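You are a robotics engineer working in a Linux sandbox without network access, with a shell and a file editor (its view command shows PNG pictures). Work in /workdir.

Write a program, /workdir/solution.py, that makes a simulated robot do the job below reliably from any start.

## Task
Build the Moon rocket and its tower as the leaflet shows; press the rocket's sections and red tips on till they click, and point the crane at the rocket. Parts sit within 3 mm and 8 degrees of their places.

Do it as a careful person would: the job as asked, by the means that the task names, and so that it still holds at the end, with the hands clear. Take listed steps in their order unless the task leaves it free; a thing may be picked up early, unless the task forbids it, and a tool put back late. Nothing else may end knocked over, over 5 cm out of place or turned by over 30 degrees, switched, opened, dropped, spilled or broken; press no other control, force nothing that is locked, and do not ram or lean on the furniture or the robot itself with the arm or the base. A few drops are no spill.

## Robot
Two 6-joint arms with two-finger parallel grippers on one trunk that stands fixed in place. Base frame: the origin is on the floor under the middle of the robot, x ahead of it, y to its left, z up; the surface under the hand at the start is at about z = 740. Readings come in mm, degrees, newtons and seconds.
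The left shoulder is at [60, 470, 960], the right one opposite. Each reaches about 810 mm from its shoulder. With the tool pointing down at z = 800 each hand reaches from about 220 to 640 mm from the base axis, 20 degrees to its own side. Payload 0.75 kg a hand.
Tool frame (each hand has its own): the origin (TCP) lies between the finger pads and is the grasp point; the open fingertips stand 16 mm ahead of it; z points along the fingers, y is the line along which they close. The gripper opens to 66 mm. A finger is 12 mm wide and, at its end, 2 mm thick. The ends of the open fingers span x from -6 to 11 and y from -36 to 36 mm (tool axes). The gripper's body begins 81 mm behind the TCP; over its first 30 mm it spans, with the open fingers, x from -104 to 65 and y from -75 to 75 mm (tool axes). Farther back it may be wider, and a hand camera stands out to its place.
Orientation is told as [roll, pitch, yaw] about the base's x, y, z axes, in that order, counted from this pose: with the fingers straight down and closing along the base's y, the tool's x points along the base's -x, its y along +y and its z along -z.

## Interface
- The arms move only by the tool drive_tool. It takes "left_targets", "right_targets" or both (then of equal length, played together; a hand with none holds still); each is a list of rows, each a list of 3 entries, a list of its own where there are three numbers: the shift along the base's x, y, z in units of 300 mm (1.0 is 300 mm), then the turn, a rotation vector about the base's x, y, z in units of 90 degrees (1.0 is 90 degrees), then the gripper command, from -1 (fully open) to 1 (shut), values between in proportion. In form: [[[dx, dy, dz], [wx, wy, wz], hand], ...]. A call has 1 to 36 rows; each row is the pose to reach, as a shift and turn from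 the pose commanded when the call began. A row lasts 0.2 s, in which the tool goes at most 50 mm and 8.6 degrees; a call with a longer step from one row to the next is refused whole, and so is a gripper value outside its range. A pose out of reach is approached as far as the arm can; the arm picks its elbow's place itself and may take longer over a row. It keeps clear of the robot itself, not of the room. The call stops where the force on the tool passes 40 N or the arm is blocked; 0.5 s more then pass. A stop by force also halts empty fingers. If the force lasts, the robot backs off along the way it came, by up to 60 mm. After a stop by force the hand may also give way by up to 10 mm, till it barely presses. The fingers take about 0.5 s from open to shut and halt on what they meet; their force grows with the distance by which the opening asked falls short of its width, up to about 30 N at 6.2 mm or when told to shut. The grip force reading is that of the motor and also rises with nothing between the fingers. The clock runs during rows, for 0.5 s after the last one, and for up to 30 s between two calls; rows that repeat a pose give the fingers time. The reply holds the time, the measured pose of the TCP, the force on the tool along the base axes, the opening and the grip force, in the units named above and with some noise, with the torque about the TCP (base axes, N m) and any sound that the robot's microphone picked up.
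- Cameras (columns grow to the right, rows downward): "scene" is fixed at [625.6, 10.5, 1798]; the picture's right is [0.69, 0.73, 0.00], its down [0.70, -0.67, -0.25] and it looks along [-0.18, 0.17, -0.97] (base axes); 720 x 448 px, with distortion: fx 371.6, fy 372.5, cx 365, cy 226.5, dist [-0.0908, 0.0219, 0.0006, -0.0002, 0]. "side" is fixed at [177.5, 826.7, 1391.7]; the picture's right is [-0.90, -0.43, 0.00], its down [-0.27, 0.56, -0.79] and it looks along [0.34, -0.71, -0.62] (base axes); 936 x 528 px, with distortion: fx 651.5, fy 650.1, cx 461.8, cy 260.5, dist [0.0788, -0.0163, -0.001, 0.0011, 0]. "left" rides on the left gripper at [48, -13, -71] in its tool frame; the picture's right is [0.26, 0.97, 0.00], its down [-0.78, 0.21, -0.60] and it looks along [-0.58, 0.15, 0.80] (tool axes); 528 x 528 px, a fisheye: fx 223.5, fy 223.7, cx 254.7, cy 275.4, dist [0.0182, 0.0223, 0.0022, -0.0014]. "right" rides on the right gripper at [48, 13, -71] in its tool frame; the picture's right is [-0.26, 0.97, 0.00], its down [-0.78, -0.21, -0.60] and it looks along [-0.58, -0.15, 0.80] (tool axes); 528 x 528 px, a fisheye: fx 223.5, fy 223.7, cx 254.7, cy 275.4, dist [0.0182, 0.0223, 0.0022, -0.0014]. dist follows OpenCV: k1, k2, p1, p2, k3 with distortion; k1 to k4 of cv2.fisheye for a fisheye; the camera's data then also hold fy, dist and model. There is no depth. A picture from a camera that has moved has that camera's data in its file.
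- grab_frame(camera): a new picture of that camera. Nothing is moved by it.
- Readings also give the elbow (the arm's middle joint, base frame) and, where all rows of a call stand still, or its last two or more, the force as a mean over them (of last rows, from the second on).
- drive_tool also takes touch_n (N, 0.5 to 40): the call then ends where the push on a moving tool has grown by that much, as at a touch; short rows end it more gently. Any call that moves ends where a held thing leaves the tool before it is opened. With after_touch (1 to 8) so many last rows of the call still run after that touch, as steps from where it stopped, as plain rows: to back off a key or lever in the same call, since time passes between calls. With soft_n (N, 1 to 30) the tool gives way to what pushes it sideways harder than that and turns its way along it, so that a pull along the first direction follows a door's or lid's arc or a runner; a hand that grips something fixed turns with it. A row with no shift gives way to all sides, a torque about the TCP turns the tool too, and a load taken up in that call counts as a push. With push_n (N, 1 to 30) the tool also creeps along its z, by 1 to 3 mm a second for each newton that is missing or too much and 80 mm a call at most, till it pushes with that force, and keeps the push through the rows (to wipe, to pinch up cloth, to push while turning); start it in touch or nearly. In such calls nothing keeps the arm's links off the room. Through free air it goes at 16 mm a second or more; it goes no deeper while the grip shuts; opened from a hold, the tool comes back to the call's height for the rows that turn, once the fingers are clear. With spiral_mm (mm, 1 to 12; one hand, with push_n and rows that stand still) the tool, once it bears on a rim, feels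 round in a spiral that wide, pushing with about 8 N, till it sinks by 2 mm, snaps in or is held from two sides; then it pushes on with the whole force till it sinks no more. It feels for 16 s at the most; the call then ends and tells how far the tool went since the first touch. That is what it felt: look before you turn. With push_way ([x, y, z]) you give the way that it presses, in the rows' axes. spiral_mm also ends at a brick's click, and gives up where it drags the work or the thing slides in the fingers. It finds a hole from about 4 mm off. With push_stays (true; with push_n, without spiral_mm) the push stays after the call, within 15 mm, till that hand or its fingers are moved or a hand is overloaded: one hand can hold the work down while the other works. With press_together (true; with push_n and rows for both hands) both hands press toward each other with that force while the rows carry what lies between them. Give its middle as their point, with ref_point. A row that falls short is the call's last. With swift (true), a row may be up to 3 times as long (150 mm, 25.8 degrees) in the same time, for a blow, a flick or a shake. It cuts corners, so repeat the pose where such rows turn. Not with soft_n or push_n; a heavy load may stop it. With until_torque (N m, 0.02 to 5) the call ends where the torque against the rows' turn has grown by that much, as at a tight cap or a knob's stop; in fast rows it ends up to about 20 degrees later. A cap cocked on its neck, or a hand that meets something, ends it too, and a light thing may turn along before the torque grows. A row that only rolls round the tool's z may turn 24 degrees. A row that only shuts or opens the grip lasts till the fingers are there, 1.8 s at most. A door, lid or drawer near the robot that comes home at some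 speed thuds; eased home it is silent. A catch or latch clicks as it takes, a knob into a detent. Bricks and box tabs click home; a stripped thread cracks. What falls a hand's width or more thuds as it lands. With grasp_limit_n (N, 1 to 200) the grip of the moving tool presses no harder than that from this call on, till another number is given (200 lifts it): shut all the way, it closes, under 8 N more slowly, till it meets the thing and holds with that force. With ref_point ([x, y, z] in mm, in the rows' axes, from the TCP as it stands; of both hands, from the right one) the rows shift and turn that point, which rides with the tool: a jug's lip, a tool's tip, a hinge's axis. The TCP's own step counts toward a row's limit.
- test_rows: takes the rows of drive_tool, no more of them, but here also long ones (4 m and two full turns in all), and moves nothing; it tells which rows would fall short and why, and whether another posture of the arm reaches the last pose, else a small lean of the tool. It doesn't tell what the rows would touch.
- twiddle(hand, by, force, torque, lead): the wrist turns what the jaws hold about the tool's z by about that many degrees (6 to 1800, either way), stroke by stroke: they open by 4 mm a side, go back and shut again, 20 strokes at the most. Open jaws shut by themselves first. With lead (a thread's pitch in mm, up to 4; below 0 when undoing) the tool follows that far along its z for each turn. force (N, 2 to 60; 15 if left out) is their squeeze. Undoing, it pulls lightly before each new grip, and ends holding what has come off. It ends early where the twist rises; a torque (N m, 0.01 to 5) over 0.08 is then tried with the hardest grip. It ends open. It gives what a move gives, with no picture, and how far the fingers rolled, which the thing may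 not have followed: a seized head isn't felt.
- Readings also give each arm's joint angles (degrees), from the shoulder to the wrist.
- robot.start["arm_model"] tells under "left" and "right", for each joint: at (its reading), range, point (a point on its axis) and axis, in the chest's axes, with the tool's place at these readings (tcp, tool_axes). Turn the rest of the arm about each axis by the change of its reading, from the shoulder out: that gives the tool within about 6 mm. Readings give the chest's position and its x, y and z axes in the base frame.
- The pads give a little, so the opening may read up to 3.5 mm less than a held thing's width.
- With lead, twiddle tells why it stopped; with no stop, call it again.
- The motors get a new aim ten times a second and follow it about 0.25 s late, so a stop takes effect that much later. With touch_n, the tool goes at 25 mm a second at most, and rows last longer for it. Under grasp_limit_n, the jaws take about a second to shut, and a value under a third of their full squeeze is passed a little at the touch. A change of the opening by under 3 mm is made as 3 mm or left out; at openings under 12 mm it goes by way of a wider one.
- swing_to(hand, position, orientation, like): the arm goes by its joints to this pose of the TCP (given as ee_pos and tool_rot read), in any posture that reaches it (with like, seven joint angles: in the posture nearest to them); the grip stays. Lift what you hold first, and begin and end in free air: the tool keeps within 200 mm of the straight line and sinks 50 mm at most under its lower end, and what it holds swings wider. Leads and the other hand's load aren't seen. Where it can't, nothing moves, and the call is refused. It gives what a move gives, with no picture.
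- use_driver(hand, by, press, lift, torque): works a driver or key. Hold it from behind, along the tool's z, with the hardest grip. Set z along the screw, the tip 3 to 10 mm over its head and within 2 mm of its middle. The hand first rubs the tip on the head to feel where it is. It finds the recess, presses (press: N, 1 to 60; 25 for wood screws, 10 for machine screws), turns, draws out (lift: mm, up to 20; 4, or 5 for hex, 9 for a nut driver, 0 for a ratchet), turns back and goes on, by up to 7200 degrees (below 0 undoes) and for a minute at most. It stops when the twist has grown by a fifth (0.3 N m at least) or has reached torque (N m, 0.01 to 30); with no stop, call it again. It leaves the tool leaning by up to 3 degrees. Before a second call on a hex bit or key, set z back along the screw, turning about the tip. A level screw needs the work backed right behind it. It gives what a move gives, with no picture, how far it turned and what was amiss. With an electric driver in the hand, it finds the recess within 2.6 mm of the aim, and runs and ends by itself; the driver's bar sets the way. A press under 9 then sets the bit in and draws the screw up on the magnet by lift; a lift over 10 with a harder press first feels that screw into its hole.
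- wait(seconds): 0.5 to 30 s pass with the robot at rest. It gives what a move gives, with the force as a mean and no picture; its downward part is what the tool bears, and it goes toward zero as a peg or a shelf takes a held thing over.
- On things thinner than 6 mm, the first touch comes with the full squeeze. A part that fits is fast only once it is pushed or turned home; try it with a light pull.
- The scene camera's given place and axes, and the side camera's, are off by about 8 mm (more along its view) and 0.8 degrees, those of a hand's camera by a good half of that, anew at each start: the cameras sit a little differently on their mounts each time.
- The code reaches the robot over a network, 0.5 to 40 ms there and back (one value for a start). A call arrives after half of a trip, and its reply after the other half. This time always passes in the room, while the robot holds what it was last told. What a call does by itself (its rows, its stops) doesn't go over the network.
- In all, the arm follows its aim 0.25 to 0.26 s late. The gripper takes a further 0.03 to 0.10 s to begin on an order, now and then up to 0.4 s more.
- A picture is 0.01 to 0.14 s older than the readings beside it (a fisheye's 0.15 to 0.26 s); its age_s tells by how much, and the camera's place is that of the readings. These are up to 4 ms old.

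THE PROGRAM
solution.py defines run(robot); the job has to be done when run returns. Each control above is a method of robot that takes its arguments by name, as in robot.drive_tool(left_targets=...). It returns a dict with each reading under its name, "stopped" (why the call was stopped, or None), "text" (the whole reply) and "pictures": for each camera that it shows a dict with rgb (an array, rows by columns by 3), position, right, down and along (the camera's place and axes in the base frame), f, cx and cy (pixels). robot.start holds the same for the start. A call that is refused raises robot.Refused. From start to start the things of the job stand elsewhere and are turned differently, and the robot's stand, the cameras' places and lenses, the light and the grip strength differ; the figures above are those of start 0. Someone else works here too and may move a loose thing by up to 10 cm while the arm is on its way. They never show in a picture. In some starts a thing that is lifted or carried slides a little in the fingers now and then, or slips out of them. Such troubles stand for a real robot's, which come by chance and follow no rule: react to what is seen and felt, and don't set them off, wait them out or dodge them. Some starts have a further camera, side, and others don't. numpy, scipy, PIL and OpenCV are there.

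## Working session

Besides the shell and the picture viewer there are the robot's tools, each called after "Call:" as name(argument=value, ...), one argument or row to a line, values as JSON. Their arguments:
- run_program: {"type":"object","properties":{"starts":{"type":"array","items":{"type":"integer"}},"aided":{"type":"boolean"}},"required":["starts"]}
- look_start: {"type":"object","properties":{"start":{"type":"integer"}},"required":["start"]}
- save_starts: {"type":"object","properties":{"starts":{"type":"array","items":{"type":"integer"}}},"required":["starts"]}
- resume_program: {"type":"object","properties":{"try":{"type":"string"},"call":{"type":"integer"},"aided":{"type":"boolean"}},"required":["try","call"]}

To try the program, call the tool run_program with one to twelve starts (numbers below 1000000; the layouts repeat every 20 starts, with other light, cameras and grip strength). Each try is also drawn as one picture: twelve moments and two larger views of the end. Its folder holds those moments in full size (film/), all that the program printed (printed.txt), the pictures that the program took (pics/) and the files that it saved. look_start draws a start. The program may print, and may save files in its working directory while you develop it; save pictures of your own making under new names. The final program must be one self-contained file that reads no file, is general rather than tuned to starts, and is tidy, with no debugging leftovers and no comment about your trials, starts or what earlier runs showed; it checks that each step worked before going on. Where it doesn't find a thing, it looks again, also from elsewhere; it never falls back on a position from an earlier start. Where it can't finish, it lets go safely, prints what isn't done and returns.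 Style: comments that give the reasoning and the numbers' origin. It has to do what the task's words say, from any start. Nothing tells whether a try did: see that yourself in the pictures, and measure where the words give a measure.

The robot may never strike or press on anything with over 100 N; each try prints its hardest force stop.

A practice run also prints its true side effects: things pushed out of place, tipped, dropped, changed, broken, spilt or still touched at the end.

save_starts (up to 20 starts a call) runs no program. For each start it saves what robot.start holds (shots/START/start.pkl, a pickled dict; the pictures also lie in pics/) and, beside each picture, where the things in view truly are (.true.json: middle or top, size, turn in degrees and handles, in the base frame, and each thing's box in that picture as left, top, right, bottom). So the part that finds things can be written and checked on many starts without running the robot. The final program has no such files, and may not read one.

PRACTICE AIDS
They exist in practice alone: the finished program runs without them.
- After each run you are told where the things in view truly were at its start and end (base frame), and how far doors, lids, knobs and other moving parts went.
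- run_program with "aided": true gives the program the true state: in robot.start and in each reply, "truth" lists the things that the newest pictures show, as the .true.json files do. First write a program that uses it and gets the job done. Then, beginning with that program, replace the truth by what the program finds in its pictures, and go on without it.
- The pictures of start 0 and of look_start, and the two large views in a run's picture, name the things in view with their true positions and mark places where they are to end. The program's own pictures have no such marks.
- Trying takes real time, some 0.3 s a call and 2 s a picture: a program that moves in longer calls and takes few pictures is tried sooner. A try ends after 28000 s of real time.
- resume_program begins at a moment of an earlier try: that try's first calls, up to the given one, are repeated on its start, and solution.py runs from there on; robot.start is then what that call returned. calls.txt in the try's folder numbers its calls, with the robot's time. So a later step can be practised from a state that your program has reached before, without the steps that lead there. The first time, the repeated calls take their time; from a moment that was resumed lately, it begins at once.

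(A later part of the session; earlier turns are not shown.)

```bash
cd /workdir && awk '$1>=150 && $1<=232' runs/035_start64/log.txt | cut -c1-260 | head -190
```

```text
 150   326   move [-0.  -0.4 -0.9]  F [-0.8  0.1 -1.7]
 150   326  CONFIRM
 151   326   look b 0.88/83 p 0.74/379 arm [ 0.1 -0.2 -1.5] | fin 0.98/31 [-0.9  0.3 -0.4 -0.4  0.4  0. ]  
 151   326 TAKE first [625. 344. 744.] lean 0 left tilt 12 grip [ 0.  0. 60.] to first stage
 152   333  travel left [626. 344. 880.] [0.2 4.2 0.9] q [-14.  41.  62.   4.  61.   2.] bias [-0.1  0.2 -0.4 -0.   0.3 -0. ]
 153   333   look g 0.92/106 arm [ 0.5 -0.1 -1.5] | first 0.80/174 [ 0.2 -0.9  0.   0.   0.  -0. ]  
 154   334   move [ 0.9 -1.4  2.6]  F [ 1.  -0.5  1.2]
 155   334   look g 0.95/101 arm [ 0.2 -0.  -0.3] | first 0.68/266 [-0.1 -0.   0.   0.   0.   0. ]  
 156   335   move [ 0.3  0.2 -2.1]  F [ 5.4 -0.7  0.8]
 157   336   move [-0.   0.7  1.3]  F [ 6.7 -2.3 -0.7]
 158   340   move [1.1 0.8 0.5]  F [1.6 0.2 1.4]
 159   340   look g 0.91/96 arm [-0.3 -0.2  0.4] | first 0.69/332 [0.3 0.1 0.  0.  0.  0. ]  
 160   341   move [-0.   0.1 -0.5]  F [-0.1  0.3  2.3]
 161   343   grip 0 -> 48.8 23.5 [ 0.3  0.3 -0.1]
 162   345   move [-1.6 -0.8 -4.5]  F [-0.4 -0.4 -2.8]
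 163   345   look g 0.89/93 arm [-0.   0.1  0. ] | first 0.68/339 [-0.5 -0.3 -0.1  0.4  0.  -0.1]  
 163   345  MOUNT
 164         !! ['stopped in row 4 (left hand): the held thing left the tool; the commanded pose is now the measured one']
 164       MISHAP the arm was stopped on its way
 164   346  PUT_AWAY
 165   348   grip 66.0 -> 65.5 0.0 [ 0.4  0.3 -0.1]
 166   349   move [-1.3  0.3 -4.6]  F [ 0.1  0.5 -1.8]
 166       MISHAP the first has slipped out
 166   349  SEARCH
 169   354   move [1.1 0.7 0.8]  F [ 7.8 -1.   0.1]
 169   354  travel left [554. 358. 950.] [1.1 0.7 0.8] q [-14.  24.  78.   4.  65.   1.] bias [-0.  -0.   0.1 -0.1 -0.   0. ]
 170   354   look g 0.83/154 p 0.82/121 arm [0.  0.2 0.3]  
 171   358  travel left [554. 358. 925.] [ 0.1 -0.3  1.9] q [-12.  27.  78.  -3.  64.  46.] bias [-0.   0.   0.2 -0.1 -0.1  0.1]
 172   358   look g 0.88/298 p 0.91/118 arm [1.  0.1 0.2]  
 173   364  travel left [554. 358. 925.] [-1.6  0.4 -2.3] q [-17.  27.  78.  11.  65. -44.] bias [-0.  -0.1  0.1 -0.1 -0.1  0.1]
 174   364   look g 0.80/156 arm [0.5 0.3 0.5]  
 175   367  travel left [554. 358. 905.] [-0.3 -0.2  2.2] q [-14.  41.  58.   4.  88.   1.] bias [-0.   0.2 -0.1 -0.   0.1 -0. ]
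 176   367   look g 0.86/242 p 0.77/138 arm [-0.1  0.8  0.4]  
 176   367  ALIGN [1.3 0.7 0.6] [0. 0. 0.]
 176   367 TAKE first [619. 338. 744.] lean 0 left tilt 12 grip [ 0.  0. 60.] to first stage
 177   373  travel left [620. 338. 880.] [ 1.1 -0.9  1. ] q [-14.  41.  63.   2.  61.   9.] bias [-0.1  0.   0.2  0.1 -0.2 -0.2]
 178   373   look g 0.72/117 arm [-0.1 -0.3 -1.1] | first 0.82/169 [1.4 0.5 0.  0.  0.  0. ]  
 179   375   move [ 0.3 -0.8  0.6]  F [ 1.5 -1.2  1.7]
 180   375   look g 0.84/112 arm [ 0.  -0.1 -0.3] | first 0.76/276 [0.3 0.2 0.  0.  0.  0. ]  
 181   377   move [-0.1  0.1 -0.3]  F [ 2.2 -0.6  1.6]
 182   377   look g 0.86/111 arm [-0.  -0.3 -0.2] | first 0.68/337 [ 0.3 -0.   0.   0.   0.  -0. ]  
 183   379   grip 0 -> 48.4 23.6 [ 0.2  0.6 -1.6]
 184   381   move [-1.6  1.4 -4.7]  F [-1.4  0.4 -3.4]
 185   381   look g 0.91/103 arm [-0.  -0.  -0.1] | first 0.62/341 [-1.  -0.1  0.1  0.2 -0.1 -0. ]  
 185   381  MOUNT
 186         !! ['stopped in row 4 (left hand): the held thing left the tool; the commanded pose is now the measured one']
 186       MISHAP the arm was stopped on its way
 186   383  PUT_AWAY
 187   384   grip 66.0 -> 65.9 0.0 [0.1 0.6 0.1]
 188   386   move [-1.2  0.4 -4.4]  F [ 0.1  1.  -3.3]
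 188       MISHAP the first has slipped out
 188   386  SEARCH
 191   391   move [ 0.   0.5 -0.6]  F [3.9 0.  1.2]
 191   391  travel left [550. 357. 950.] [ 0.   0.5 -0.6] q [-14.  24.  79.   4.  65.   1.] bias [-0. -0.  0.  0. -0. -0.]
 192   391   look g 0.50/156 p 0.75/124 arm [ 0.4 -0.5 -0.2]  
 193   395  travel left [550. 357. 925.] [ 0.3 -0.1  2.4] q [-12.  26.  79.  -3.  64.  47.] bias [-0.  -0.   0.2  0.1 -0.2 -0. ]
 194   395   look g 0.84/303 b 0.92/13 p 0.90/118 arm [0.8 0.5 0.4]  
 195   400  travel left [550. 357. 925.] [-0.2  0.1 -0.9] q [-17.  26.  80.  12.  63. -44.] bias [ 0.   0.  -0.1 -0.1  0.2  0.1]
 196   400   look g 0.82/155 arm [0.1 0.7 0.7]  
 197   404  travel left [550. 357. 905.] [-0.2 -0.1  0.5] q [-14.  40.  59.   4.  88.   2.] bias [-0.   0.1 -0.   0.   0.1 -0. ]
 198   404   look g 0.72/246 p 0.80/144 arm [0.2 0.1 0. ]  
 198   404  ALIGN [ 0.2 -0.2  0.1] [0. 0. 0.]
 198   404 TAKE first [615. 344. 744.] lean 0 left tilt 12 grip [ 0.  0. 60.] to first stage
 199   410  travel left [615. 344. 880.] [-0.2  0.1 -1.5] q [-14.  40.  66.   5.  60.  -1.] bias [-0.  -0.   0.  -0.   0.   0.1]
 200   410   look g 0.92/111 arm [ 0.1 -0.1 -1.2] | first 0.79/176 [0.  1.5 0.  0.  0.  0. ]  
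 201   411   move [ 0.4 -1.3  1.9]  F [ 2.1 -0.6  2.4]
 202   411   look g 0.94/104 arm [ 0.1 -0.1 -0.1] | first 0.71/270 [0.  0.1 0.  0.  0.  0. ]  
 203   414   move [-2.6 -0.4 -2. ]  F [-2.4  0.3  1.2]
 204   414   look g 0.98/100 arm [-0.1 -0.1  0.4] | first 0.65/346 [0.  0.1 0.  0.  0.  0. ]  
 205   415   move [-2.3 -0.  -2.1]  F [-6.6  0.9  0.4]
 206   416   move [ 0.1  0.2 -0.3]  F [-1.   0.6 -1. ]
 207   418   grip 0 -> 48.8 23.1 [0.6 0.8 0.8]
 208   420   move [-1.7  0.3 -1.3]  F [ 0.1  0.5 -3. ]
 209   420   look g 1.00/90 arm [-0.   0.  -0.2] | first 0.66/341 [-1.1 -0.2 -0.6  0.2  0.  -0. ]  
 209   420  MOUNT
 210   426  travel left [455.  58. 895.] [-0.6 -1.3  2.2] q [-48.  39.  64.   5.  62.  -1.] bias [ 0.1  0.1 -0.2 -0.1  0.1  0.2]
 211   426   look g 0.91/99 MOVED[ 0.5 -2.4 -0.1] b 0.87/23 MOVED[-2.7  0.6  0. ] p 0.95/365 arm [ 0.3 -1.9  0.5] | first 0.82/330 [-0.4 -0.   0.2  0.  -0.1 -0. ] | tail 0.80/145 [-0.5  1.  -0.1  0.   0.   0. ] part [ 0.7 -2.6 36.6 -0.3 -0.5 -0.1] 
 212   428   move [0.1 0.1 0. ] part [ 0.5  0.1 12.9 -0.  -0.3 -0.1] F [ 0.3 -1.   1.1]
 213   428   look g 0.80/99 p 0.97/398 arm [-0.  -0.2 -0. ] | first 0.84/334 [-0.1 -0.1 -0.   0.  -0.1 -0. ] | tail 0.81/144 [-0.1  0.   0.1  0.   0.   0. ] part [-0.2  0.1 12.9 -0.1 -0.3 -0.1] 
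 214   430   move [-0.3  0.9 -1.1] part [-0.7  1.1  1.8  0.1  0.4  0.2] F [-2.   2.2  0.7]
 215   432   grip 66.0 -> 65.9 0.1 [-0.7  0.6 -3.1]
 215   432  PRESS_HOME
 216   434   move [-0.1  1.2 -0.8]  F [ 0.3 -1.  -2.2]
 217   434   look g 0.77/105 b 0.98/42 p 0.97/393 arm [ 0.1  0.1 -0. ] | first 0.82/311 [-0.1  0.1  1.2  0.   0.   0. ]  
 218   435   move [ 0.3  0.7 -1.9]  F [-1.8  3.9 -0.4]
 219   436   move [0.  0.1 1.2]  F [ 3.2 -2.6 -2. ]
 220   438   grip 27 -> 26.9 0.0 [ 0.4 -0.4  0.9]
 221   439   move [-0.1 -0.4  1.8]  F [-1.   1.9  0.6]
 222   440   move [-0.7  0.3  0.3]  F [-4.   3.4  0.5]
 223   442   move [ 0.5 -0.6  2.2]  F [ 0.2 -1.3  2.7]
 224   443     bear 4 trim [0. 0.] off [-0.6  0.7 -0.1  0.1  0.1 -0. ] F [-0.6  1.3  2. ] w 26.9
 225   444     bear 4 trim [ 0.5 -0.5] off [-1.1  1.2 -0.   0.3  0.3 -0. ] F [-2.   2.1  2. ] w 26.9
 226   445     bear 4 trim [ 1.4 -1.5] off [-1.4  1.3 -0.1  0.4  0.4 -0. ] F [-4.6  5.7  0.1] w 26.9
 227   447     bear 8 trim [ 2.5 -2.6] off [-0.2  0.4 -0.4  0.4  0.4 -0.1] F [-5.3  6.9  5.5] w 26.9
 228   448     bear 12 trim [ 2.7 -2.9] off [ 0.1  0.2 -0.6  0.6  0.5  0. ] F [-4.2  4.5  9.2] w 26.9
 229   450     bear 16 trim [ 2.6 -3.1] off [ 0.5 -0.3 -0.9  0.4  0.4 -0.1] F [-1.2  2.4 14.9] w 26.9
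 230         !! ['heard: snap']
 230   451     bear 20 trim [ 2.2 -2.9] off [-0.3  0.6 -2.1  0.7  0.6  0. ] F [-3.3  3.6 18.3] w 26.9
 231   452     bear 12 trim [ 1.5 -2. ] off [ 0.1  0.2 -1.8  0.5  0.5  0. ] F [ 1.6 -1.5 12.5] w 26.9
 232   453     bear 4 trim [ 0.5 -0.7] off [ 0.4 -0.1 -1.1  0.4  0.2 -0. ] F [ 0.7 -0.5  5.7] w 26.9
```

```bash
cd /workdir && cat src/k_build.py
```

```text
# ------------------------------------------------------------------ building

class Builder(Surveyor):
    ROUNDS = 12  # carries and mishaps that one step may take before the job is given up
    HARDEST = 36  # N; push fits take up to about 25, and the joints' friction some more

    def __init__(self, robot):
        super().__init__(robot)
        self.groups = leaflet_steps()
        self.origin = None  # where the held part was taken from
        self.arranged = np.eye(4)  # where the pad was when its place was last judged
        self.shaken = False  # whether there is a sign that something built has come apart

    def heard(self, word):
        return sum(sound.count(word) for sound in self.sounds)

    def lose(self, part, why):
        if part not in self.lost:
            self.lost.append(part)
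        return Mishap(f"the {part.name} {why}")

    # -------------------------------------------------------------- the pad

    def arrange_pad(self):
        """Draws the empty pad a little nearer or turns it, if a place on it is all but out of both hands' reach.

        It is moved no more than need be, and stays well within the 50 mm and 30 degrees that the task allows."""
        def costs(place):
            pad = Body("pad", self.pad.shape, place)
            return rehearse(list(self.outlines.values()), pad, self.trays, self.loose, self.obstacles)

        def clear(place):
            skin = apply(place, self.pad.shape.skin(10))
            return all(body.distance(skin).min() > 8 for body in self.things + self.obstacles if body is not self.pad)

        here = self.pad.T
        best = costs(here), here
        # 7 is the cost of a second carry and an awkward posture, 11 that of a third carry as well.
        for bearable, far, angle in (7, 28, 20), (11, 42, 24):
            if best[0].max() > bearable:
                ways = [(0, 0), (-1, 0), (-0.6, 0.8), (-0.6, -0.8)]
                places = [shift(far * x, far * y) @ here @ turn("z", yaw) for x, y in ways for yaw in (0, angle, -angle)][1:]
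                rival = min(((costs(place), place) for place in places if clear(place)), key=lambda way: norm(way[0]), default=best)
                best = rival if norm(rival[0]) < norm(best[0]) - 1 else best
        if best[1] is not here:
            self.draw_pad(best[1])
        self.arranged = self.pad.T

    def draw_pad(self, place):
        """Slides the pad over the table by the rocket's square peg, which is 18.2 mm wide."""
        holds = [shift(ROCKET_X) @ on_tiptoe(turn("z", heading) @ turn("y", -tilt) @ TOOL_DOWN, PAD_TOP + 2.5)
                 for heading in range(45, 360, 90) for tilt in (0, 12, 24, 34, 43)]
        ends = np.array([shift(z=40) @ self.pad.T, place])
        arm, hold = min(itertools.product(self.arms, holds), key=lambda way: strain(way[0], ends @ way[1]).sum() + way[1][2, 2] * 3)
        self.work_with(arm)
        arm.opening = 36
        self.travel(arm, shift(z=40) @ self.pad.T @ hold)
        for height in (14, 0):
            self.look(self.shoot(arm))
            if self.pad in self.lost:
                raise Mishap("the pad has been moved")
            self.move(arm, shift(z=height) @ self.pad.T @ hold, 5, rest=2, free=height > 0)
        self.correct(arm, self.pad.T @ hold, 1.5, 3)
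        self.grip(arm, 0)
        grasp, gripped = inverse(self.pad.T) @ arm.T, 14 < arm.width < 22
        if gripped:
            self.move(arm, place @ grasp, 3, rest=2, free=False)
            drawn = arm.T @ inverse(grasp)
            self.pad.T = self.arranged = upright(*drawn[:2, 3], TABLE_Z, yaw_of(drawn))
        self.grip(arm, 36)
        self.move(arm, shift(z=40) @ arm.T, 5)
        self.loosen(self.pad, 5)
        self.scout(arm, self.pad.T[:3, 3], self.VIEWS[1:3], (24, 9, 3), 2000)
        if not gripped or self.pad in self.lost:
            raise Mishap("the pad didn't come along")

    # -------------------------------------------------------------- taking a part

    def sight(self, arm, part, doubt):
        """Makes sure that a loose part is still about where it was, and refines its pose."""
        before = part.local
        share, count = self.look(self.shoot(arm), {part: resting_spread(part, doubt)}, (8 + 3 * doubt, 4), 600).seen(part)
        if share < self.MISSED and count > 25:
            part.local = before
            raise self.lose(part, "isn't where it was")

    def recognise(self, arm, part):
        """Takes a first near look at a part, and at those round it.

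        From afar a fin, or a part that lies, looks much the same at several headings, so these are all tried."""
        picture, before = self.shoot(arm), part.T
        share = self.look(picture, {part: resting_spread(part, 3)}, (17, 4), 600).seen(part)[0]
        rivals, middle = [(share + 0.03, part.T)], shift(*apply(before, self.finders[part.name].centre))
        for angle in range(30, 360, 30) if lies(part) else [180] * (part.name == "fin"):
            part.T = middle @ turn("z", angle) @ inverse(middle) @ before
            fit = Fit([picture], self.things, [part], {part: resting_spread(part, 3)}, None, (17, 4), 600)
            rivals.append((fit.seen(part)[0], part.T))
        share, part.T = max(rivals, key=lambda rival: rival[0])
        if share < self.FOUND:
            part.T = before
            raise self.lose(part, "isn't where it was")
        if norm(gap(before, part.T)[3:]) > np.radians(25):
            raise Mishap(f"the {part.name} faces another way")
        self.check_on_others(picture, part)
        if any(body in self.loose and norm(body.T[:2, 3] - part.T[:2, 3]) < 200 for body in self.lost):
            raise Mishap(f"something near the {part.name} has been moved")

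    def holds(self, arm):
        """The pads give by up to 3.5 mm, and empty fingers shut to about nothing."""
        return abs(arm.width + 1.5 - KINDS[arm.held.name].width) < 5 and arm.width > 1.2

    def inspect(self, arm, doubt, base=None):
        """Makes sure that the part is still in the fingers, and finds how it sits there and where its base is."""
        part, picture = arm.held, self.shoot(arm)
        if not self.holds(arm):
            raise Mishap(f"the {part.name} isn't in the fingers")
        before = part.local
        for size, reach, guesses, least in (doubt, (9, 3), 300, self.FOUND), (7, (30, 9, 3), 3000, self.MISSED):
            # The pads let it slide between them and swivel about their line, but little else.
            free = {part: spread_about(arm.T @ GRIP_POINT, part.T, size, 0.3, size, 0.4, 1.5 * size, 0.4)}
            # A built part stands a little off its place, by the play of all joints below it.
            fit = self.look(picture, {**free, **({base: spread(0.4, 0.4, 0.2)} if base else {})}, reach, guesses)
            if fit.seen(part)[0] > least or fit.seen(part)[1] < 15:
                return fit
            part.local = before
        raise Mishap(f"the {part.name} has shifted in the fingers")

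    def take(self, part, leg):
        arm, kind = leg.arm, KINDS[part.name]

        def above(height):
            return leaned(arm, shift(0, 0, height) @ part.T @ leg.hold, part.T[:3, 3] + (0, 0, height))

        part.T = part.T @ leg.spin
        arm.opening = kind.opening
        self.travel(arm, above(leg.rise + 25))
        self.recognise(arm, part)
        self.move(arm, above(leg.rise), 8, rest=2)
        self.sight(arm, part, 1)
        self.correct(arm, above(leg.rise), (kind.opening - kind.width) / 5, 4)
        try:
            self.move(arm, above(1), 5, rest=2, free=False, touch_n=14)
            # Friction may keep the hand up to 6 mm high; a fingertip that lands on the part keeps it 11 or more.
            if arm.T[2, 3] > above(9)[2, 3]:
                raise self.lose(part, "was in the fingers' way")
            self.sight(arm, part, 0.6)
        except Mishap:
            self.move(arm, shift(0, 0, leg.rise) @ arm.T, 5, free=False)
            raise
        self.correct(arm, above(0), 1.5)
        self.grip(arm, 0, kind.force)
        if part.parent in self.trays:  # the light tray follows a part that the fingers pull aside, above all a fin
            self.loosen(part.parent, 3 if part.name == "fin" else 1.5)
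        self.origin, arm.held = part.T, part
        part.attach(arm)
        # Shutting has centred the part between the fingers and squared it to them.
        miss = gap(inverse(leg.hold @ GRIP_POINT), inverse(GRIP_POINT) @ part.local)
        swivel = GRIP_POINT @ pose(axes=rotation((0, miss[4], 0))) @ inverse(leg.hold @ GRIP_POINT)
        grip = (leg.hold @ GRIP_POINT)[:3, 3]
        part.local = shift(*(apply(part.local, grip) - apply(swivel, grip)) * (1, 0, 1)) @ swivel
        if not self.holds(arm):
            self.release(arm, self.origin, None, leg.rise)
            raise self.lose(part, "wasn't gripped")
        self.move(arm, leaned(arm, shift(0, 0, 20) @ arm.T, part.T[:3, 3] + (0, 0, 20)), 5, rest=2)
        self.inspect(arm, 1.2)

    # -------------------------------------------------------------- putting it down

    def let_go(self, arm, T, parent):
        """Opens the fingers; the part is then taken to be at T."""
        part, arm.held = arm.held, None
        self.grip(arm, KINDS[part.name].opening)
        part.attach(parent)
        part.T = T

    def release(self, arm, T, parent, rise):
        """Lets go of the part and lifts the fingers clear of it."""
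        self.let_go(arm, T, parent)
        self.move(arm, leaned(arm, shift(0, 0, rise) @ arm.T, T[:3, 3] + (0, 0, rise)), 5, rest=2)

    def price(self, arm, place, rise):
        """How awkward it is to bring the held part down to a pose as it now sits in the fingers (inf: impossible)."""
        part, outline = arm.held, self.outlines[arm]
        tools = [shift(0, 0, height) @ place @ inverse(part.local) for height in (3, rise)]
        others = [body for body in self.things + self.obstacles if body is not part]
        room = min(outline.room(arm.angles(tool), KINDS[part.name].opening, others) for tool in tools)
        return strain(arm, np.array(tools)).max() + 8 * (1 - min(room, 1)) ** 2 if room > outline.LEAST / 2 else np.inf

    def set_down(self, arm, spot, rise):
        part = arm.held

        def above(height):
            return leaned(arm, shift(0, 0, height) @ spot @ inverse(part.local), spot[:3, 3] + (0, 0, height))

        self.travel(arm, above(25))
        with contextlib.suppress(Mishap):  # it is lowered till it bears, however it sits
            self.inspect(arm, 2.5)
        self.move(arm, above(5), 6)
        self.correct(arm, above(5), 2, 1)
        self.move(arm, above(-2), 1.5, free=False)
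        self.press(arm, above(0), 8, lambda: part.T[2, 3] < spot[2, 3] + 1)
        self.release(arm, pose((*part.T[:2, 3], spot[2, 3]), spot[:3, :3]), None, rise)
        self.settle_on_floor(part)
        self.sight(arm, part, 1.5)

    def put_away(self, arm):
        """Frees a hand after a mishap, by setting its part down where that is easiest."""
        part, kind = arm.held, KINDS[arm.held.name]
        if not self.holds(arm):
            floor = floor_under(self.landmarks, part.T[None, :2, 3])[0][0]
            self.release(arm, upright(*part.T[:2, 3], floor), None, 10)
            self.lose(part, "has slipped out")
            return
        others = [body for body in self.things + self.obstacles if body is not part]
        spots = [rest.T @ spin for rest in resting_places(self.landmarks, others, kind) for spin in kind.spins]
        spots += [self.origin] * (part.name != "fin")  # a fin might miss its narrow holder
        spots.sort(key=lambda spot: strain(arm, spot @ inverse(part.local)) + norm(spot[:3, 3] - part.T[:3, 3]) / 300)
        rise = kind.shape.high[2] + 22 - inverse(part.local)[2, 3]
        spot = next((spot for spot in spots[:300] if self.price(arm, spot, rise) < 6), self.origin)
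        self.set_down(arm, spot, max(rise, 35))

    def mount(self, leg):
        """Brings the held part onto its peg or into its slot, presses it home and lets go."""
        arm, part, step = leg.arm, leg.arm.held, leg.station.step
        base, offset = step.ground(self.pad), np.zeros(2)

        def seat(aside=0.0):
            return base.T @ shift(aside) @ step.local @ leg.end_spin

        def above(height, aside=0.0):
            place = shift(*offset, height) @ seat(aside)
            return leaned(arm, place @ inverse(part.local), place[:3, 3])

        def height():
            return part.T[2, 3] - seat()[2, 3]

        def entered():
            # That is deeper than the bevels of peg and socket allow for a miss. A catch holds a part up to 4 mm high.
            return height() < max(step.entry - 3.2, 4.1)

        def look(doubt):
            fit = self.inspect(arm, doubt, base if step.base else None)
            if self.pad in self.lost:
                raise Mishap("the pad has been moved")
            if step.base and self.missed(fit, base):
                self.shaken = True
                raise Mishap(f"the {step.base.title} isn't in its place")

        self.sounds.clear()
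        self.travel(arm, above(step.entry + 25, step.aside))
        look(2.5)
        if self.price(arm, seat(), step.entry + 8) == np.inf:
            raise Mishap(f"the {part.name} sits too far askew in the fingers")
        self.move(arm, above(step.entry + 4, step.aside), 6, rest=2)
        # A tall part sways in the fingers when it is stirred, and with its foot hidden its lean is seen a degree or two off.
        # So each further try also lands it a little ahead of the seat or behind it.
        for ahead, *radii in (0, 1.2), (-1.5, 1.2, 2.2), (1.5, 1.2, 2.2), (-3, 1.5, 2.8), (3, 1.5, 2.8), (0, 1.8, 3.5):
            look(0.8)
            offset[:] = ahead * np.cross(arm.T[:3, 1], (0, 0, 1))[:2]
            self.correct(arm, above(step.entry + 3.5), 0.9, 3)
            self.move(arm, above(step.entry - 6), 1.5, free=False)
            self.press(arm, above(0), 8, entered)
            for radius in radii:
                if not entered():
                    self.stir(arm, above(step.entry - 1), radius, 6)
                    self.press(arm, above(0), 8, entered)
            if entered() and height() > 4.1:
                self.move(arm, above(0), 2.5, free=False)
                self.press(arm, above(0), 16, lambda: height() < 3.5)
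            # The fits are loose: what is left of the way, the part slides by its own weight.
            if entered() and height() < 5.5:
                break
            self.move(arm, above(step.entry + 6), 3, rest=2, free=False)
        else:
            raise Mishap(f"the {step.title} didn't find its seat")
        self.loosen(self.pad, 0.7)
        tool = above(0)
        self.let_go(arm, seat(), base)
        if step.clicks:
            self.press_home(arm, part, tool)
        self.move(arm, leaned(arm, shift(0, 0, leg.end_rise) @ tool, part.T[:3, 3] + (0, 0, leg.end_rise)), 5, rest=2)
        self.confirm(arm, part, step)

    def clicked(self):
        """Whether the part has clicked, and any joint below that the jerk popped open has clicked shut again."""
        return self.heard("snap") + self.heard("click") > self.heard("pop")

    def press_home(self, arm, part, tool):
        """Presses a part on till it clicks: with the fingertips on its shoulder, since the pads slide at 15 N or so."""
        kind = KINDS[part.name]
        height, opening = kind.neck
        play = max(kind.shape.distance(np.array([(0, opening / 2, height + 3.5)]))[0], 0)
        stance = on_tiptoe(inverse(part.T) @ tool, height)

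        def poised(clear):
            place = shift(0, 0, clear) @ part.T
            return leaned(arm, place @ stance, place[:3, 3])

        for _ in range(5):
            if self.clicked():
                break
            self.move(arm, poised(3.5), 5, rest=2)
            self.look(self.shoot(arm), {part: spread(0.5, 0.5, 0.5)})
            self.correct(arm, poised(3.5), 1.2, 3)
            self.grip(arm, opening, kind.force)
            if play:
                self.correct(arm, poised(3.5), 1.5)
                self.move(arm, poised(-1.5), 1.5, free=False)
            # Pushing down from wherever the fingertips have landed bends the stack least, unless they hold its neck aside.
            aside = (inverse(arm.T) @ poised(0))[1, 3]
            line = arm.T @ shift(y=aside - np.clip(aside, -play, play))
            if norm((line - poised(0))[:2, 3]) < 1.5 + 0.07 * opening:  # a wider shoulder forgives more
                self.press(arm, line, self.HARDEST, lambda: self.clicked() or arm.T[2, 3] < poised(-7.5)[2, 3])
            self.grip(arm, kind.opening)

    def confirm(self, arm, part, step):
        """Looks whether a part that was let go is in its place; if not, it counts as loose again.

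        From above, a picture tells a height only to some 7 mm; the finer test was the one by touch."""
        seat = part.local
        share, count = self.look(self.shoot(arm), {part: spread(1, 1, 3, 1, 1)}, (14, 3), 600).seen(part)
        if count > 25 and share < self.MISSED:
            raise self.lose(part, "isn't in its place")
        if step.clicks and self.clicked():
            step.fast = True
        elif gap(seat, part.local)[2] > 10:
            raise Mishap(f"the {step.title} isn't home")
        part.local, step.part = step.local, part
        self.loose.remove(part)

    # -------------------------------------------------------------- the whole job

    def audit(self):
        """Looks the built parts over. One that is gone counts as loose again, and so does what stood on it."""
        middle = self.pad.T[:3, 3]
        pictures = self.scout(self.nearest_arm(middle), middle, ((330, -30, 25), (330, 30, 25)))
        self.sounds.clear()
        self.shaken, gone = self.pad in self.lost, []
        if self.shaken:
            raise Mishap("the pad has been moved")
        for step in itertools.chain(*self.groups):
            if step.part:
                fit = Fit(pictures, self.things, [step.part], {step.part: spread(1, 1, 1)}, None, (5, 3))
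                fit.undo()
                if self.missed(fit, step.part) or step.base in gone:
                    gone.append(step)
                    self.loose.append(step.part)
                    self.lost.append(step.part)
                    step.part, step.fast = None, False
        if gone:
            raise Mishap(f"the {gone[0].title} isn't in its place any more")

    def advance(self, steps, chance):
        """Makes one carry toward any of these steps."""
        if not any(part.name == steps[0].name for part in self.loose):
            self.search([steps[0].name], self.pad.T[:3, 3])
        _, leg, part = next_carry(list(self.outlines.values()), self.landmarks, self.things + self.obstacles, self.loose,
                                  [step.station(self.pad) for step in steps], chance)
        if leg is None:
            raise self.lose(part, "can't be brought to its place by either hand")
        self.work_with(leg.arm)
        self.take(part, leg)
        if leg.station.step:
            self.mount(leg)
        else:
            self.set_down(leg.arm, leg.station.T @ leg.end_spin, leg.end_rise)

    def free_hands(self):
        for arm in self.arms:
            if arm.held:
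                self.put_away(arm)

    def due(self):
        """The steps that may come next."""
        return next(filter(None, ([step for step in group if step.part is None] for group in self.groups)), [])

    def build(self):
        rounds, surveyed = collections.Counter(), False
        for arm in self.arms:
            self.take_command(arm)
        while True:
            task = tuple(self.due())
            rounds[task] += 1
            if rounds[task] > self.ROUNDS:
                raise Mishap("one step has failed too often")
            try:
                self.free_hands()
                # When a step keeps failing, one part may have been taken for another.
                surveyed &= rounds[task] != self.ROUNDS // 2
                if not surveyed:
                    self.survey()
                    surveyed = True
                self.recover()
                if self.shaken or self.heard("thud") or not self.due():
                    self.audit()
                if not self.due():
                    return
                if not self.built() and rounds[task] < 5 and norm((self.pad.T - self.arranged)[:3, 3]) > 15:
                    self.arrange_pad()
                self.advance(self.due(), 0.4 * max(rounds[task] - 3, 0))
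            except (Mishap, self.robot.Refused) as mishap:
                print(f"Trying again: {mishap}.")

    def withdraw(self):
        """Sets down what is held and takes both hands clear, as far as that can be done."""
        for action in [self.free_hands] + [functools.partial(self.park, arm) for arm in self.arms]:
            with contextlib.suppress(Mishap, self.robot.Refused):
                action()


def run(robot):
    builder = Builder(robot)
    try:
        builder.build()
    except Mishap as mishap:
        print(f"Giving up: {mishap}.")
    builder.withdraw()
    undone = [step.title + (" (no click was heard)" if step.part else "")
              for step in itertools.chain(*builder.groups) if step.part is None or step.clicks and not step.fast]
    print("Not done: " + ", ".join(undone) if undone else "The rocket and its tower are built.")
```

```bash
cd /workdir && awk '$1>=256 && $1<=292' runs/035_start74/log.txt | cut -c1-200; echo; awk '$1>=280 && $1<=350' runs/035_start73/log.txt | cut -c1-250
```

```text
 256   492   move [0.3 0.8 0.9]  F [ 2.  -0.2 -2.3]
 256   492  CONFIRM
 257   492   look b 0.96/23 arm [ 0.5 -0.1 -0.8] | tip 0.79/103 [-0.6  0.6 -0.2 -0.  -0.7 -0. ]  
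 257   492 TAKE tip [391. 305. 744.] lean 0 left tilt 0 grip [ 0.  0. 13.] to red tip
 259   505  travel left [393. 304. 826.] [-2.2 -1.5 -0.6] q [-25.  19. 114.  -2.  51.  -1.] bias [ 0.1  0.1 -0.1 -0.   0.   0. ]
 260   505   look g 0.86/180 p 0.90/194 arm [-1.   0.8  0.4] | tip 0.98/82 [ 6.1 -1.2  0.   0.   0.  -0. ]  
 261   507   move [0.2 0.7 0.1]  F [-3.9  1.2  2.2]
 262   507   look g 0.68/167 p 0.81/168 arm [0.  0.3 0.7] | tip 0.99/92 [-0.3 -0.3  0.   0.   0.  -0. ]  
 263   510   move [ 0.5 -0.1 -0.6]  F [ 0.9 -0.7  2.2]
 264   510   look g 0.81/140 p 0.68/123 arm [ 0.3  0.1 -0.7] | tip 0.79/123 [-0.5  0.2  0.   0.   0.  -0. ]  
 265   512   grip 0 -> 25.1 19.6 [-0.4  0.2 -0.8]
 266   514   move [1.1 0.1 0.6]  F [ 0.4 -1.9 -2.7]
 267   514   look g 0.92/147 p 0.76/133 arm [ 0.1 -0.   0.1] | tip 0.98/112 [-0.7  0.  -1.2 -0.4 -4.4 -0. ]  
 267   514  MOUNT
 268   520  travel left [408. 120. 910.] [ 1.  -1.4 -0.8] q [-45.  33.  70.   0.  83.  41.] bias [ 0.  -0.   0.1 -0.  -0.   0.1]
 269   520     missed green tray 0.29/76
 269   520   look b 1.00/48 p 0.86/285 arm [ 0.1 -0.4 -0.3] | tip 1.00/105 [-0.4  0.1 -0.1 -0.4  0.6 -0. ] | booster 0.77/35 [-0.3 -0.2  0.1  0.   0.  -0. ] part [ 1.  -2.5 31.6  0.5 -0.  -0.1] 
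 269   520   look b 1.00/48 p 0.86/285 arm [ 0.1 -0.4 -0.3] | tip 1.00/105 [-0.4  0.1 -0.1 -0.4  0.6 -0. ] | booster 0.77/35 [-0.3 -0.2  0.1  0.   0.  -0. ] part [ 1.  -2.5 31.6  0.5 -0.  -0.1] 
 270   523   move [-0.6  0.6 -1.3] part [-0.7  0.6 10.5  0.   0.3 -0.1] F [ 2.  -2.   1.5]
 271   523     missed green tray 0.03/67
 271   523   look b 1.00/48 p 0.86/279 arm [ 0.1 -0.4 -0. ] | tip 0.96/102 [ 0.2 -0.  -0.2 -0.1  0.  -0. ] | booster 0.38/19 [ 0.1  0.   0.   0.   0.  -0. ] part [-0.8 -0.1 10.7  0.1  0.  -0.1] 
 271   523   look b 1.00/48 p 0.86/279 arm [ 0.1 -0.4 -0. ] | tip 0.96/102 [ 0.2 -0.  -0.2 -0.1  0.  -0. ] | booster 0.38/19 [ 0.1  0.   0.   0.   0.  -0. ] part [-0.8 -0.1 10.7  0.1  0.  -0.1] 
 272   525   move [ 0.2 -0.2  0.8] part [ 0.2 -0.2  2.6 -0.   0.  -0.1] F [-0.9 -0.5  1.4]
 273   526   grip 42.0 -> 42.1 0.1 [-0.6  0.5 -1.5]
 273   526  PRESS_HOME
 274   528   move [ 0.4  0.6 -0.2]  F [ 0.8 -0.6 -1.5]
 275   528     missed green tray 0.03/72
 275   528   look b 0.99/81 p 0.90/318 arm [ 0.1  0.1 -0. ] | tip 0.95/88 [-0.5 -0.   0.1  0.   0.  -0. ]  
 275   528   look b 0.99/81 p 0.90/318 arm [ 0.1  0.1 -0. ] | tip 0.95/88 [-0.5 -0.   0.1  0.   0.  -0. ]  
 276   531   grip 0 -> 16.1 18.7 [ 0.9 -0.   3.9]
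 277   532     bear 4 trim [0. 0.] off [ 1.8 -0.9  8.6 -0.7 -0.7 -0. ] F [-0.2  0.7 11.4] w 0.4
 278         !! ['stopped in row 1 (left hand): the held thing left the tool; the commanded pose is now the measured one']
 278   533     bear 4 trim [-1.5  0.7] off [ 1.5 -0.7  8.8 -0.5 -0.7 -0.1] F [-1.2  1.6  1.9] w 0.0
 279   534     bear 4 trim [-2.7  1.3] off [ 0.1 -0.2  9.  -0.4 -0.3 -0.1] F [ 2.  -2.6  6. ] w 0.0
 280   536     bear 8 trim [-2.7  1.5] off [-0.8  0.6  8.8 -0.3 -0.2 -0.1] F [ 3.3 -2.2  9.3] w 0.0
 281   537     bear 8 trim [-2.1  1. ] off [-0.9  0.7  8.8 -0.3 -0.2 -0.1] F [-0.1 -0.3  7.5] w 0.0
 282   538     bear 8 trim [-1.3  0.4] off [-1.2  0.9  8.8 -0.2 -0.1 -0.1] F [-2.7  3.2  4.7] w 0.0
 283   540     bear 12 trim [-0.4 -0.3] off [-0.4 -0.2  8.7 -0.2 -0.1 -0.1] F [-2.5  2.4 11.3] w 0.0
 284   541     bear 16 trim [-0.  -0.2] off [ 0.4 -0.2  8.6 -0.3 -0.3 -0.1] F [-0.7  0.  14.8] w 0.0
 285         !! ['heard: snap']
 285   542     bear 20 trim [-0.3  0. ] off [ 0.1 -0.5  7.9 -0.2 -0.2 -0.1] F [ 0.1  0.3 16.3] w 0.0
 286   544     bear 12 trim [-0.2  0.2] off [-0.  -0.2  7.9 -0.1 -0.1 -0.1] F [-1.2  0.  10.7] w 0.0
 287   545     bear 4 trim [-0.1  0.1] off [ 0.1 -0.1  7.9 -0.1 -0.1 -0.1] F [ 0.9 -0.6  3.5] w 0.0
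 288   547     bear 0 trim [0. 0.] off [ 0.5 -0.5  8.6 -0.2 -0.1 -0.1] F [-0.1 -0.6  1.1] w 0.0
 289   548   grip 42.0 -> 41.5 0.2 [ 0.4  0.1 -0.1]
 290   549   move [-0.4 -0.1 -1.7]  F [-4.2  3.8 -0.7]
 290   549  CONFIRM
 291   549     missed green tray 0.14/79
 291   549   look b 1.00/80 p 0.93/329 arm [-0.1 -0.1  0.2] | tip 1.00/71 [-0.7 -0.9 -1.9 -1.3  1.3  0. ]  
 291   549   look b 1.00/80 p 0.93/329 arm [-0.1 -0.1  0.2] | tip 1.00/71 [-0.7 -0.9 -1.9 -1.3  1.3  0. ]  
 291   549 TAKE ring [ 313. -102.  744.] lean 0 left tilt 24 grip [ 0.  0. 14.] to black ring

 280   528     bear 16 trim [-0.5 -2.3] off [ 0.   0.8 -1.2  0.6  0.2  0.2] F [-2.7  4.1 13.8] w 17.4
 281   530     bear 8 trim [-0.3 -1.5] off [ 0.9 -0.6 -0.8  0.2 -0.1  0.2] F [ 2.7 -2.2  7.4] w 17.4
 282   532     bear 0 trim [0. 0.] off [ 1.6 -1.8  0.6 -0.4 -0.6  0.4] F [ 5.  -5.1  2.9] w 16.2
 283   533   grip 42.0 -> 42.2 0.1 [-1.1  0.4 -0.3]
 284   535   move [0.9 0.3 2.4]  F [-3.8  5.  -2.1]
 284   535  CONFIRM
 285   535   look b 0.93/118 p 1.00/158 arm [ 0.1 -0.3 -0.2] | tip 1.00/90 [ 0.7 -0.4 -1.9  0.2 -0.5 -0. ]  
 287   544  travel left [ 280.  520. 1040.] [-0.4 -0.6 -1.7] q [ 13. -25. 119.   0.  86.   6.] bias [ 0.1  0.1  0.1 -0.   0.   0.1]
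 287   544 TAKE ring [ 355. -158.  744.] lean 0 right tilt -34 grip [ 0.  0. 14.] to black ring
 289   552  travel right [ 355. -153.  816.] [ 0.7 -0.2  1.2] q [ 56.  45.  75. -19.  86. -31.] bias [-0.   0.2 -0.1  0.1  0.1  0.1]
 290   552   look b 0.88/229 p 0.39/188 arm [-0.4 -0.7 -1.1] | ring 0.92/101 [-0.7 -0.1  0.   0.   0.  -0. ]  
 291   554   move [ 0.7 -0.3  0.1]  F [-2.2 -4.3  0.9]
 292   554   look b 0.79/241 p 0.37/157 arm [ 0.2  0.1 -0.3] | ring 0.95/122 [ 0.2  0.   0.   0.   0.  -0. ]  
 293   557   move [ 0.8 -0.5  0.4]  F [-2.2 -3.4  1.5]
 294   557     missed pad 0.23/75
 294   557   look b 0.80/186 p 0.88/76 MOVED[-13.   13.4  -0.5] arm [ 0.1  0.  -0.3] | ring 0.88/158 [-0. -0.  0.  0.  0.  0.]  
 295   559   grip 0 -> 48.3 22.6 [ 1.2 -1.4  0.8]
 296   561   move [-0.3  0.8 -1.6]  F [ 3.9  5.6 -2.4]
 297   561   look b 0.91/228 p 0.76/110 arm [-0.  -0.  -0.2] | ring 0.89/155 [ 1.8 -0.2  0.  -0.1 -0.2 -0.1]  
 297   561  MOUNT
 299   574  travel right [452.  35. 928.] [ 1.3 -1.5  1.7] q [ 46.  43.  56.  24.  52. 136.] bias [ 0.1  0.1 -0.1  0.1  0.1 -0.1]
 300   574   look g 0.94/196 b 0.97/126 p 0.48/177 arm [-2.3  1.  -1. ] | ring 0.71/156 [ 0.2  0.1 -0.1 -0.1  0.4 -0. ] | first 0.00/0 [0. 0. 0. 0. 0. 0.] part [-3.6 -1.4 33.5  0.1 -0.5 -0.4] 
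 301   576   move [0.2 1.7 4.1] part [ 0.4  1.8 17.   0.3 -0.4  0.1] F [-2.4 -2.1  2. ]
 302   576   look g 0.93/197 b 0.98/130 p 0.47/188 arm [ 0.3 -0.6 -0. ] | ring 0.69/148 [ 0.   0.  -0.  -0.1 -0.  -0. ] | first 0.00/0 [0. 0. 0. 0. 0. 0.] part [-1.1  0.7 15.8  0.4 -0.3  0.1] 
 303   577   move [0.7 1.1 4.5] part [ 0.8  1.2 17.   0.4 -0.3 -0.1] F [-5.2 -5.4  2.8]
 304   578   move [0.4 1.5 4.2] part [ 0.5  1.7 16.7  0.5 -0.3  0.1] F [0.8 1.  5.4]
 305   579   move [0.3 0.8 3.1] part [ 0.3  0.8 15.5  0.3  0.1 -0.5] F [ 0.1 -0.1  5.3]
 306   582   move [1.6 2.7 9.7] part [ 1.7  3.  12.7  1.2 -0.5 -0.2] F [ 2.   1.1 11.7]
 307   583     bear 4 trim [0. 0.] off [ 0.6 -0.6 12.8  0.1  0.  -0.2] F [1.  1.9 4.8] w 48.3
 308   584     bear 4 trim [-0.5  0.5] off [ 0.6 -0.6 12.8  0.1 -0.  -0.2] F [0.8 1.8 3. ] w 48.3
 309   586     bear 4 trim [-0.9  1. ] off [ 0.4 -1.  12.8 -0.  -0.  -0.3] F [-0.2 -0.2  2.5] w 48.3
 310   587     bear 8 trim [-1.2  1.8] off [-1.4 -1.5 12.8 -0.2  0.4 -0.1] F [ 0.1 -1.3  5.9] w 48.3
 311   588     bear 8 trim [-0.1  3. ] off [-0.8 -0.7 12.7 -0.4  0.4  0.1] F [-5.2 -5.8  5.6] w 48.3
 312   590     bear 8 trim [0.6 3.5] off [-0.7 -0.7 12.7 -0.4  0.4  0.1] F [-5.3 -5.3  6.3] w 48.3
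 313   591     bear 0 trim [0. 0.] off [ 0.6  0.2 13.1 -0.   0.1 -0. ] F [ 4.4  5.1 -0.1] w 48.3
 314   596   stir 1.2 part [ 0.1  0.1 12.8  0.4 -0.1  0.4] F [4.4 4.1 8.7]
 315   597     bear 4 trim [0. 0.] off [-0.6 -2.1 12.8 -0.3  0.1  0.3] F [-4.4 -4.2  1.9] w 48.3
 316   599     bear 4 trim [0.5 1.7] off [ 0.3 -1.8 12.5 -0.6  0.2  0.3] F [-5.  -5.5  0.5] w 48.3
 317   600     bear 4 trim [0.2 3.1] off [ 0.7 -1.4 12.4 -0.6  0.2  0.3] F [-5.5 -6.1  0.9] w 48.3
 318   601     bear 8 trim [-0.3  3.5] off [ 1.8 -0.2 12.3 -0.3  0.1 -0.2] F [0.7 0.9 6.4] w 48.3
 319   603     bear 8 trim [-1.8  3.5] off [ 2.   0.1 12.4 -0.2 -0.  -0.4] F [3.5 1.  9.3] w 48.3
 320   604     bear 8 trim [-3.4  3.4] off [ 1.6 -0.4 12.3 -0.2 -0.  -0.5] F [4.7 3.5 7.7] w 48.3
 321   605     bear 0 trim [0. 0.] off [ 1.  -0.6 12.9 -0.1 -0.  -0.3] F [3.3 3.4 0.5] w 48.3
 322   606   move [ 0.9 -0.6 -2.1] part [ 0.9 -0.6 12.8 -0.  -0.  -0.3] F [ 4.4  5.2 -0.2]
 323   606   look g 0.88/188 b 0.97/131 p 0.45/190 arm [-0.2 -0.  -0. ] | ring 0.38/154 [-1.2  0.2 -0.9  0.1  0.7  0. ] | first 0.00/0 [ 0.  0.  0.  0.  0. -0.] part [-0.6 -2.5 11.7  0.6 -0.1 -0. ] 
 323   606   look g 0.89/184 b 0.97/131 p 0.44/195 arm [0. 0. 0.] | ring 0.83/143 [1.8 0.1 0.8 0.3 9.5 0.1] | first 0.00/0 [0. 0. 0. 0. 0. 0.] part [-0.3  0.9 12.   9.3 -1.   0. ] 
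 324   611   move [ 1.7 -1.3  2.5] part [ 1.9  0.3 14.9  0.5 -0.2  0.1] F [-5.5 -6.9  3.5]
 325   612   move [ 1.7 -0.5  2.5] part [ 1.9  1.1 14.9  0.3  0.1 -0.3] F [-4.4 -6.9  2.8]
 326   613   move [ 1.5 -0.3  2.1] part [ 1.9  1.1 14.5 -0.  -0.4 -0. ] F [3.2 1.4 5.8]
 327   615   move [2.  1.7 9.3] part [ 2.4  3.5 12.3  0.9 -0.7 -0.3] F [ 3.5  2.3 13.2]
 328   617     bear 4 trim [0. 0.] off [-0.8 -2.1 12.3 -0.5  0.1  0.2] F [-4.3 -4.7  2.2] w 48.3
 329   618     bear 4 trim [0.6 1.7] off [ 0.3 -1.6 12.5 -0.7  0.2  0.2] F [-6.4 -7.5  0.1] w 48.3
 330   619     bear 4 trim [0.3 2.9] off [ 0.8 -1.3 12.4 -0.7  0.2  0.1] F [-7.2 -7.1  0.2] w 48.3
 331   621     bear 8 trim [-0.3  3.5] off [ 1.1 -1.  12.1 -0.4  0.  -0.2] F [-4.3 -4.8  3.6] w 48.3
 332   622     bear 8 trim [-1.2  3.5] off [ 1.1 -1.1 12.2 -0.6  0.  -0.2] F [-0.7 -1.6  5.8] w 48.3
 333   624     bear 8 trim [-2.   3.5] off [ 1.6  0.  12.1 -0.4 -0.1 -0.2] F [3.8 4.1 8.2] w 48.3
 334   625     bear 0 trim [0. 0.] off [ 1.   0.2 12.3 -0.  -0.1 -0.4] F [2.9 3.4 1.1] w 48.3
 335   630   stir 1.2 part [ 0.7  0.5 11.9 -0.  -0.4  0.2] F [4.4 3.4 9.6]
 336   631     bear 4 trim [0. 0.] off [-0.2 -1.5 12.2 -0.2 -0.1  0.1] F [3.3 3.4 2.8] w 48.3
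 337   632     bear 4 trim [0.2 1.2] off [-0.2 -1.7 12.2 -0.4  0.1  0.1] F [-6.  -7.1 -0.6] w 48.3
 338   634     bear 4 trim [0.3 2.6] off [ 0.2 -1.6 12.1 -0.6  0.1 -0.1] F [-6.4 -7.3 -1. ] w 48.3
 339   635     bear 8 trim [0.1 3.5] off [ 1.4  0.2 12.2 -0.7  0.2  0. ] F [ 0.  -0.7  6.3] w 48.3
 340   636     bear 8 trim [-1.   3.4] off [ 1.4  0.8 10.5 -0.6  0.  -0.2] F [3.  3.1 6.4] w 48.3
 341   638     bear 8 trim [-2.1  2.8] off [ 0.8  0.6  9.  -0.3 -0.2 -0.3] F [6.6 7.  7.9] w 48.3
 342   639     bear 0 trim [0. 0.] off [ 0.2  0.8  9.1 -0.  -0.3 -0.1] F [4.3 4.2 1.6] w 48.3
 343   644   stir 2.2 part [-0.7  1.1  8.3 -0.1 -0.3  0.7] F [6.7 7.  8.2]
 344   645     bear 4 trim [0. 0.] off [-1.3 -1.6  8.7 -0.5 -0.   0.2] F [-1.   0.   0.8] w 48.1
 345   647     bear 4 trim [1.  1.2] off [-0.5 -0.9  8.4 -0.6  0.1  0.1] F [-6.8 -6.3 -0.9] w 48.1
 346   648     bear 4 trim [1.4 2. ] off [ 0.2  0.   8.2 -0.5  0.   0.1] F [-6.2 -7.2  0. ] w 48.1
 347   649     bear 8 trim [1.2 1.9] off [ 0.2  0.2  8.2 -0.6  0.2  0.3] F [-6.3 -5.8  4.8] w 48.1
 348   651     bear 0 trim [0. 0.] off [ 0.5  1.1  8.7 -0.1  0.1  0.1] F [ 2.8  2.8 -0.2] w 48.1
 349   652   move [-1.8 -2.8 -6.2] part [-1.8 -1.7  8.7 -1.1  0.6  0.1] F [ 0.1 -0.6 -0.7]
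 350   652   look g 0.83/115 b 0.97/119 p 0.43/234 arm [-1.1  1.   0.5] | ring 0.81/144 [ 0.4 -0.1 -0.4  0.1 -0.2  0. ] | first 0.23/7 [-0.1 -0.1 -0.   0.   0.   0. ] part [-4.6 -1.2  9.  -1.1  0.8 -0. ] 
```

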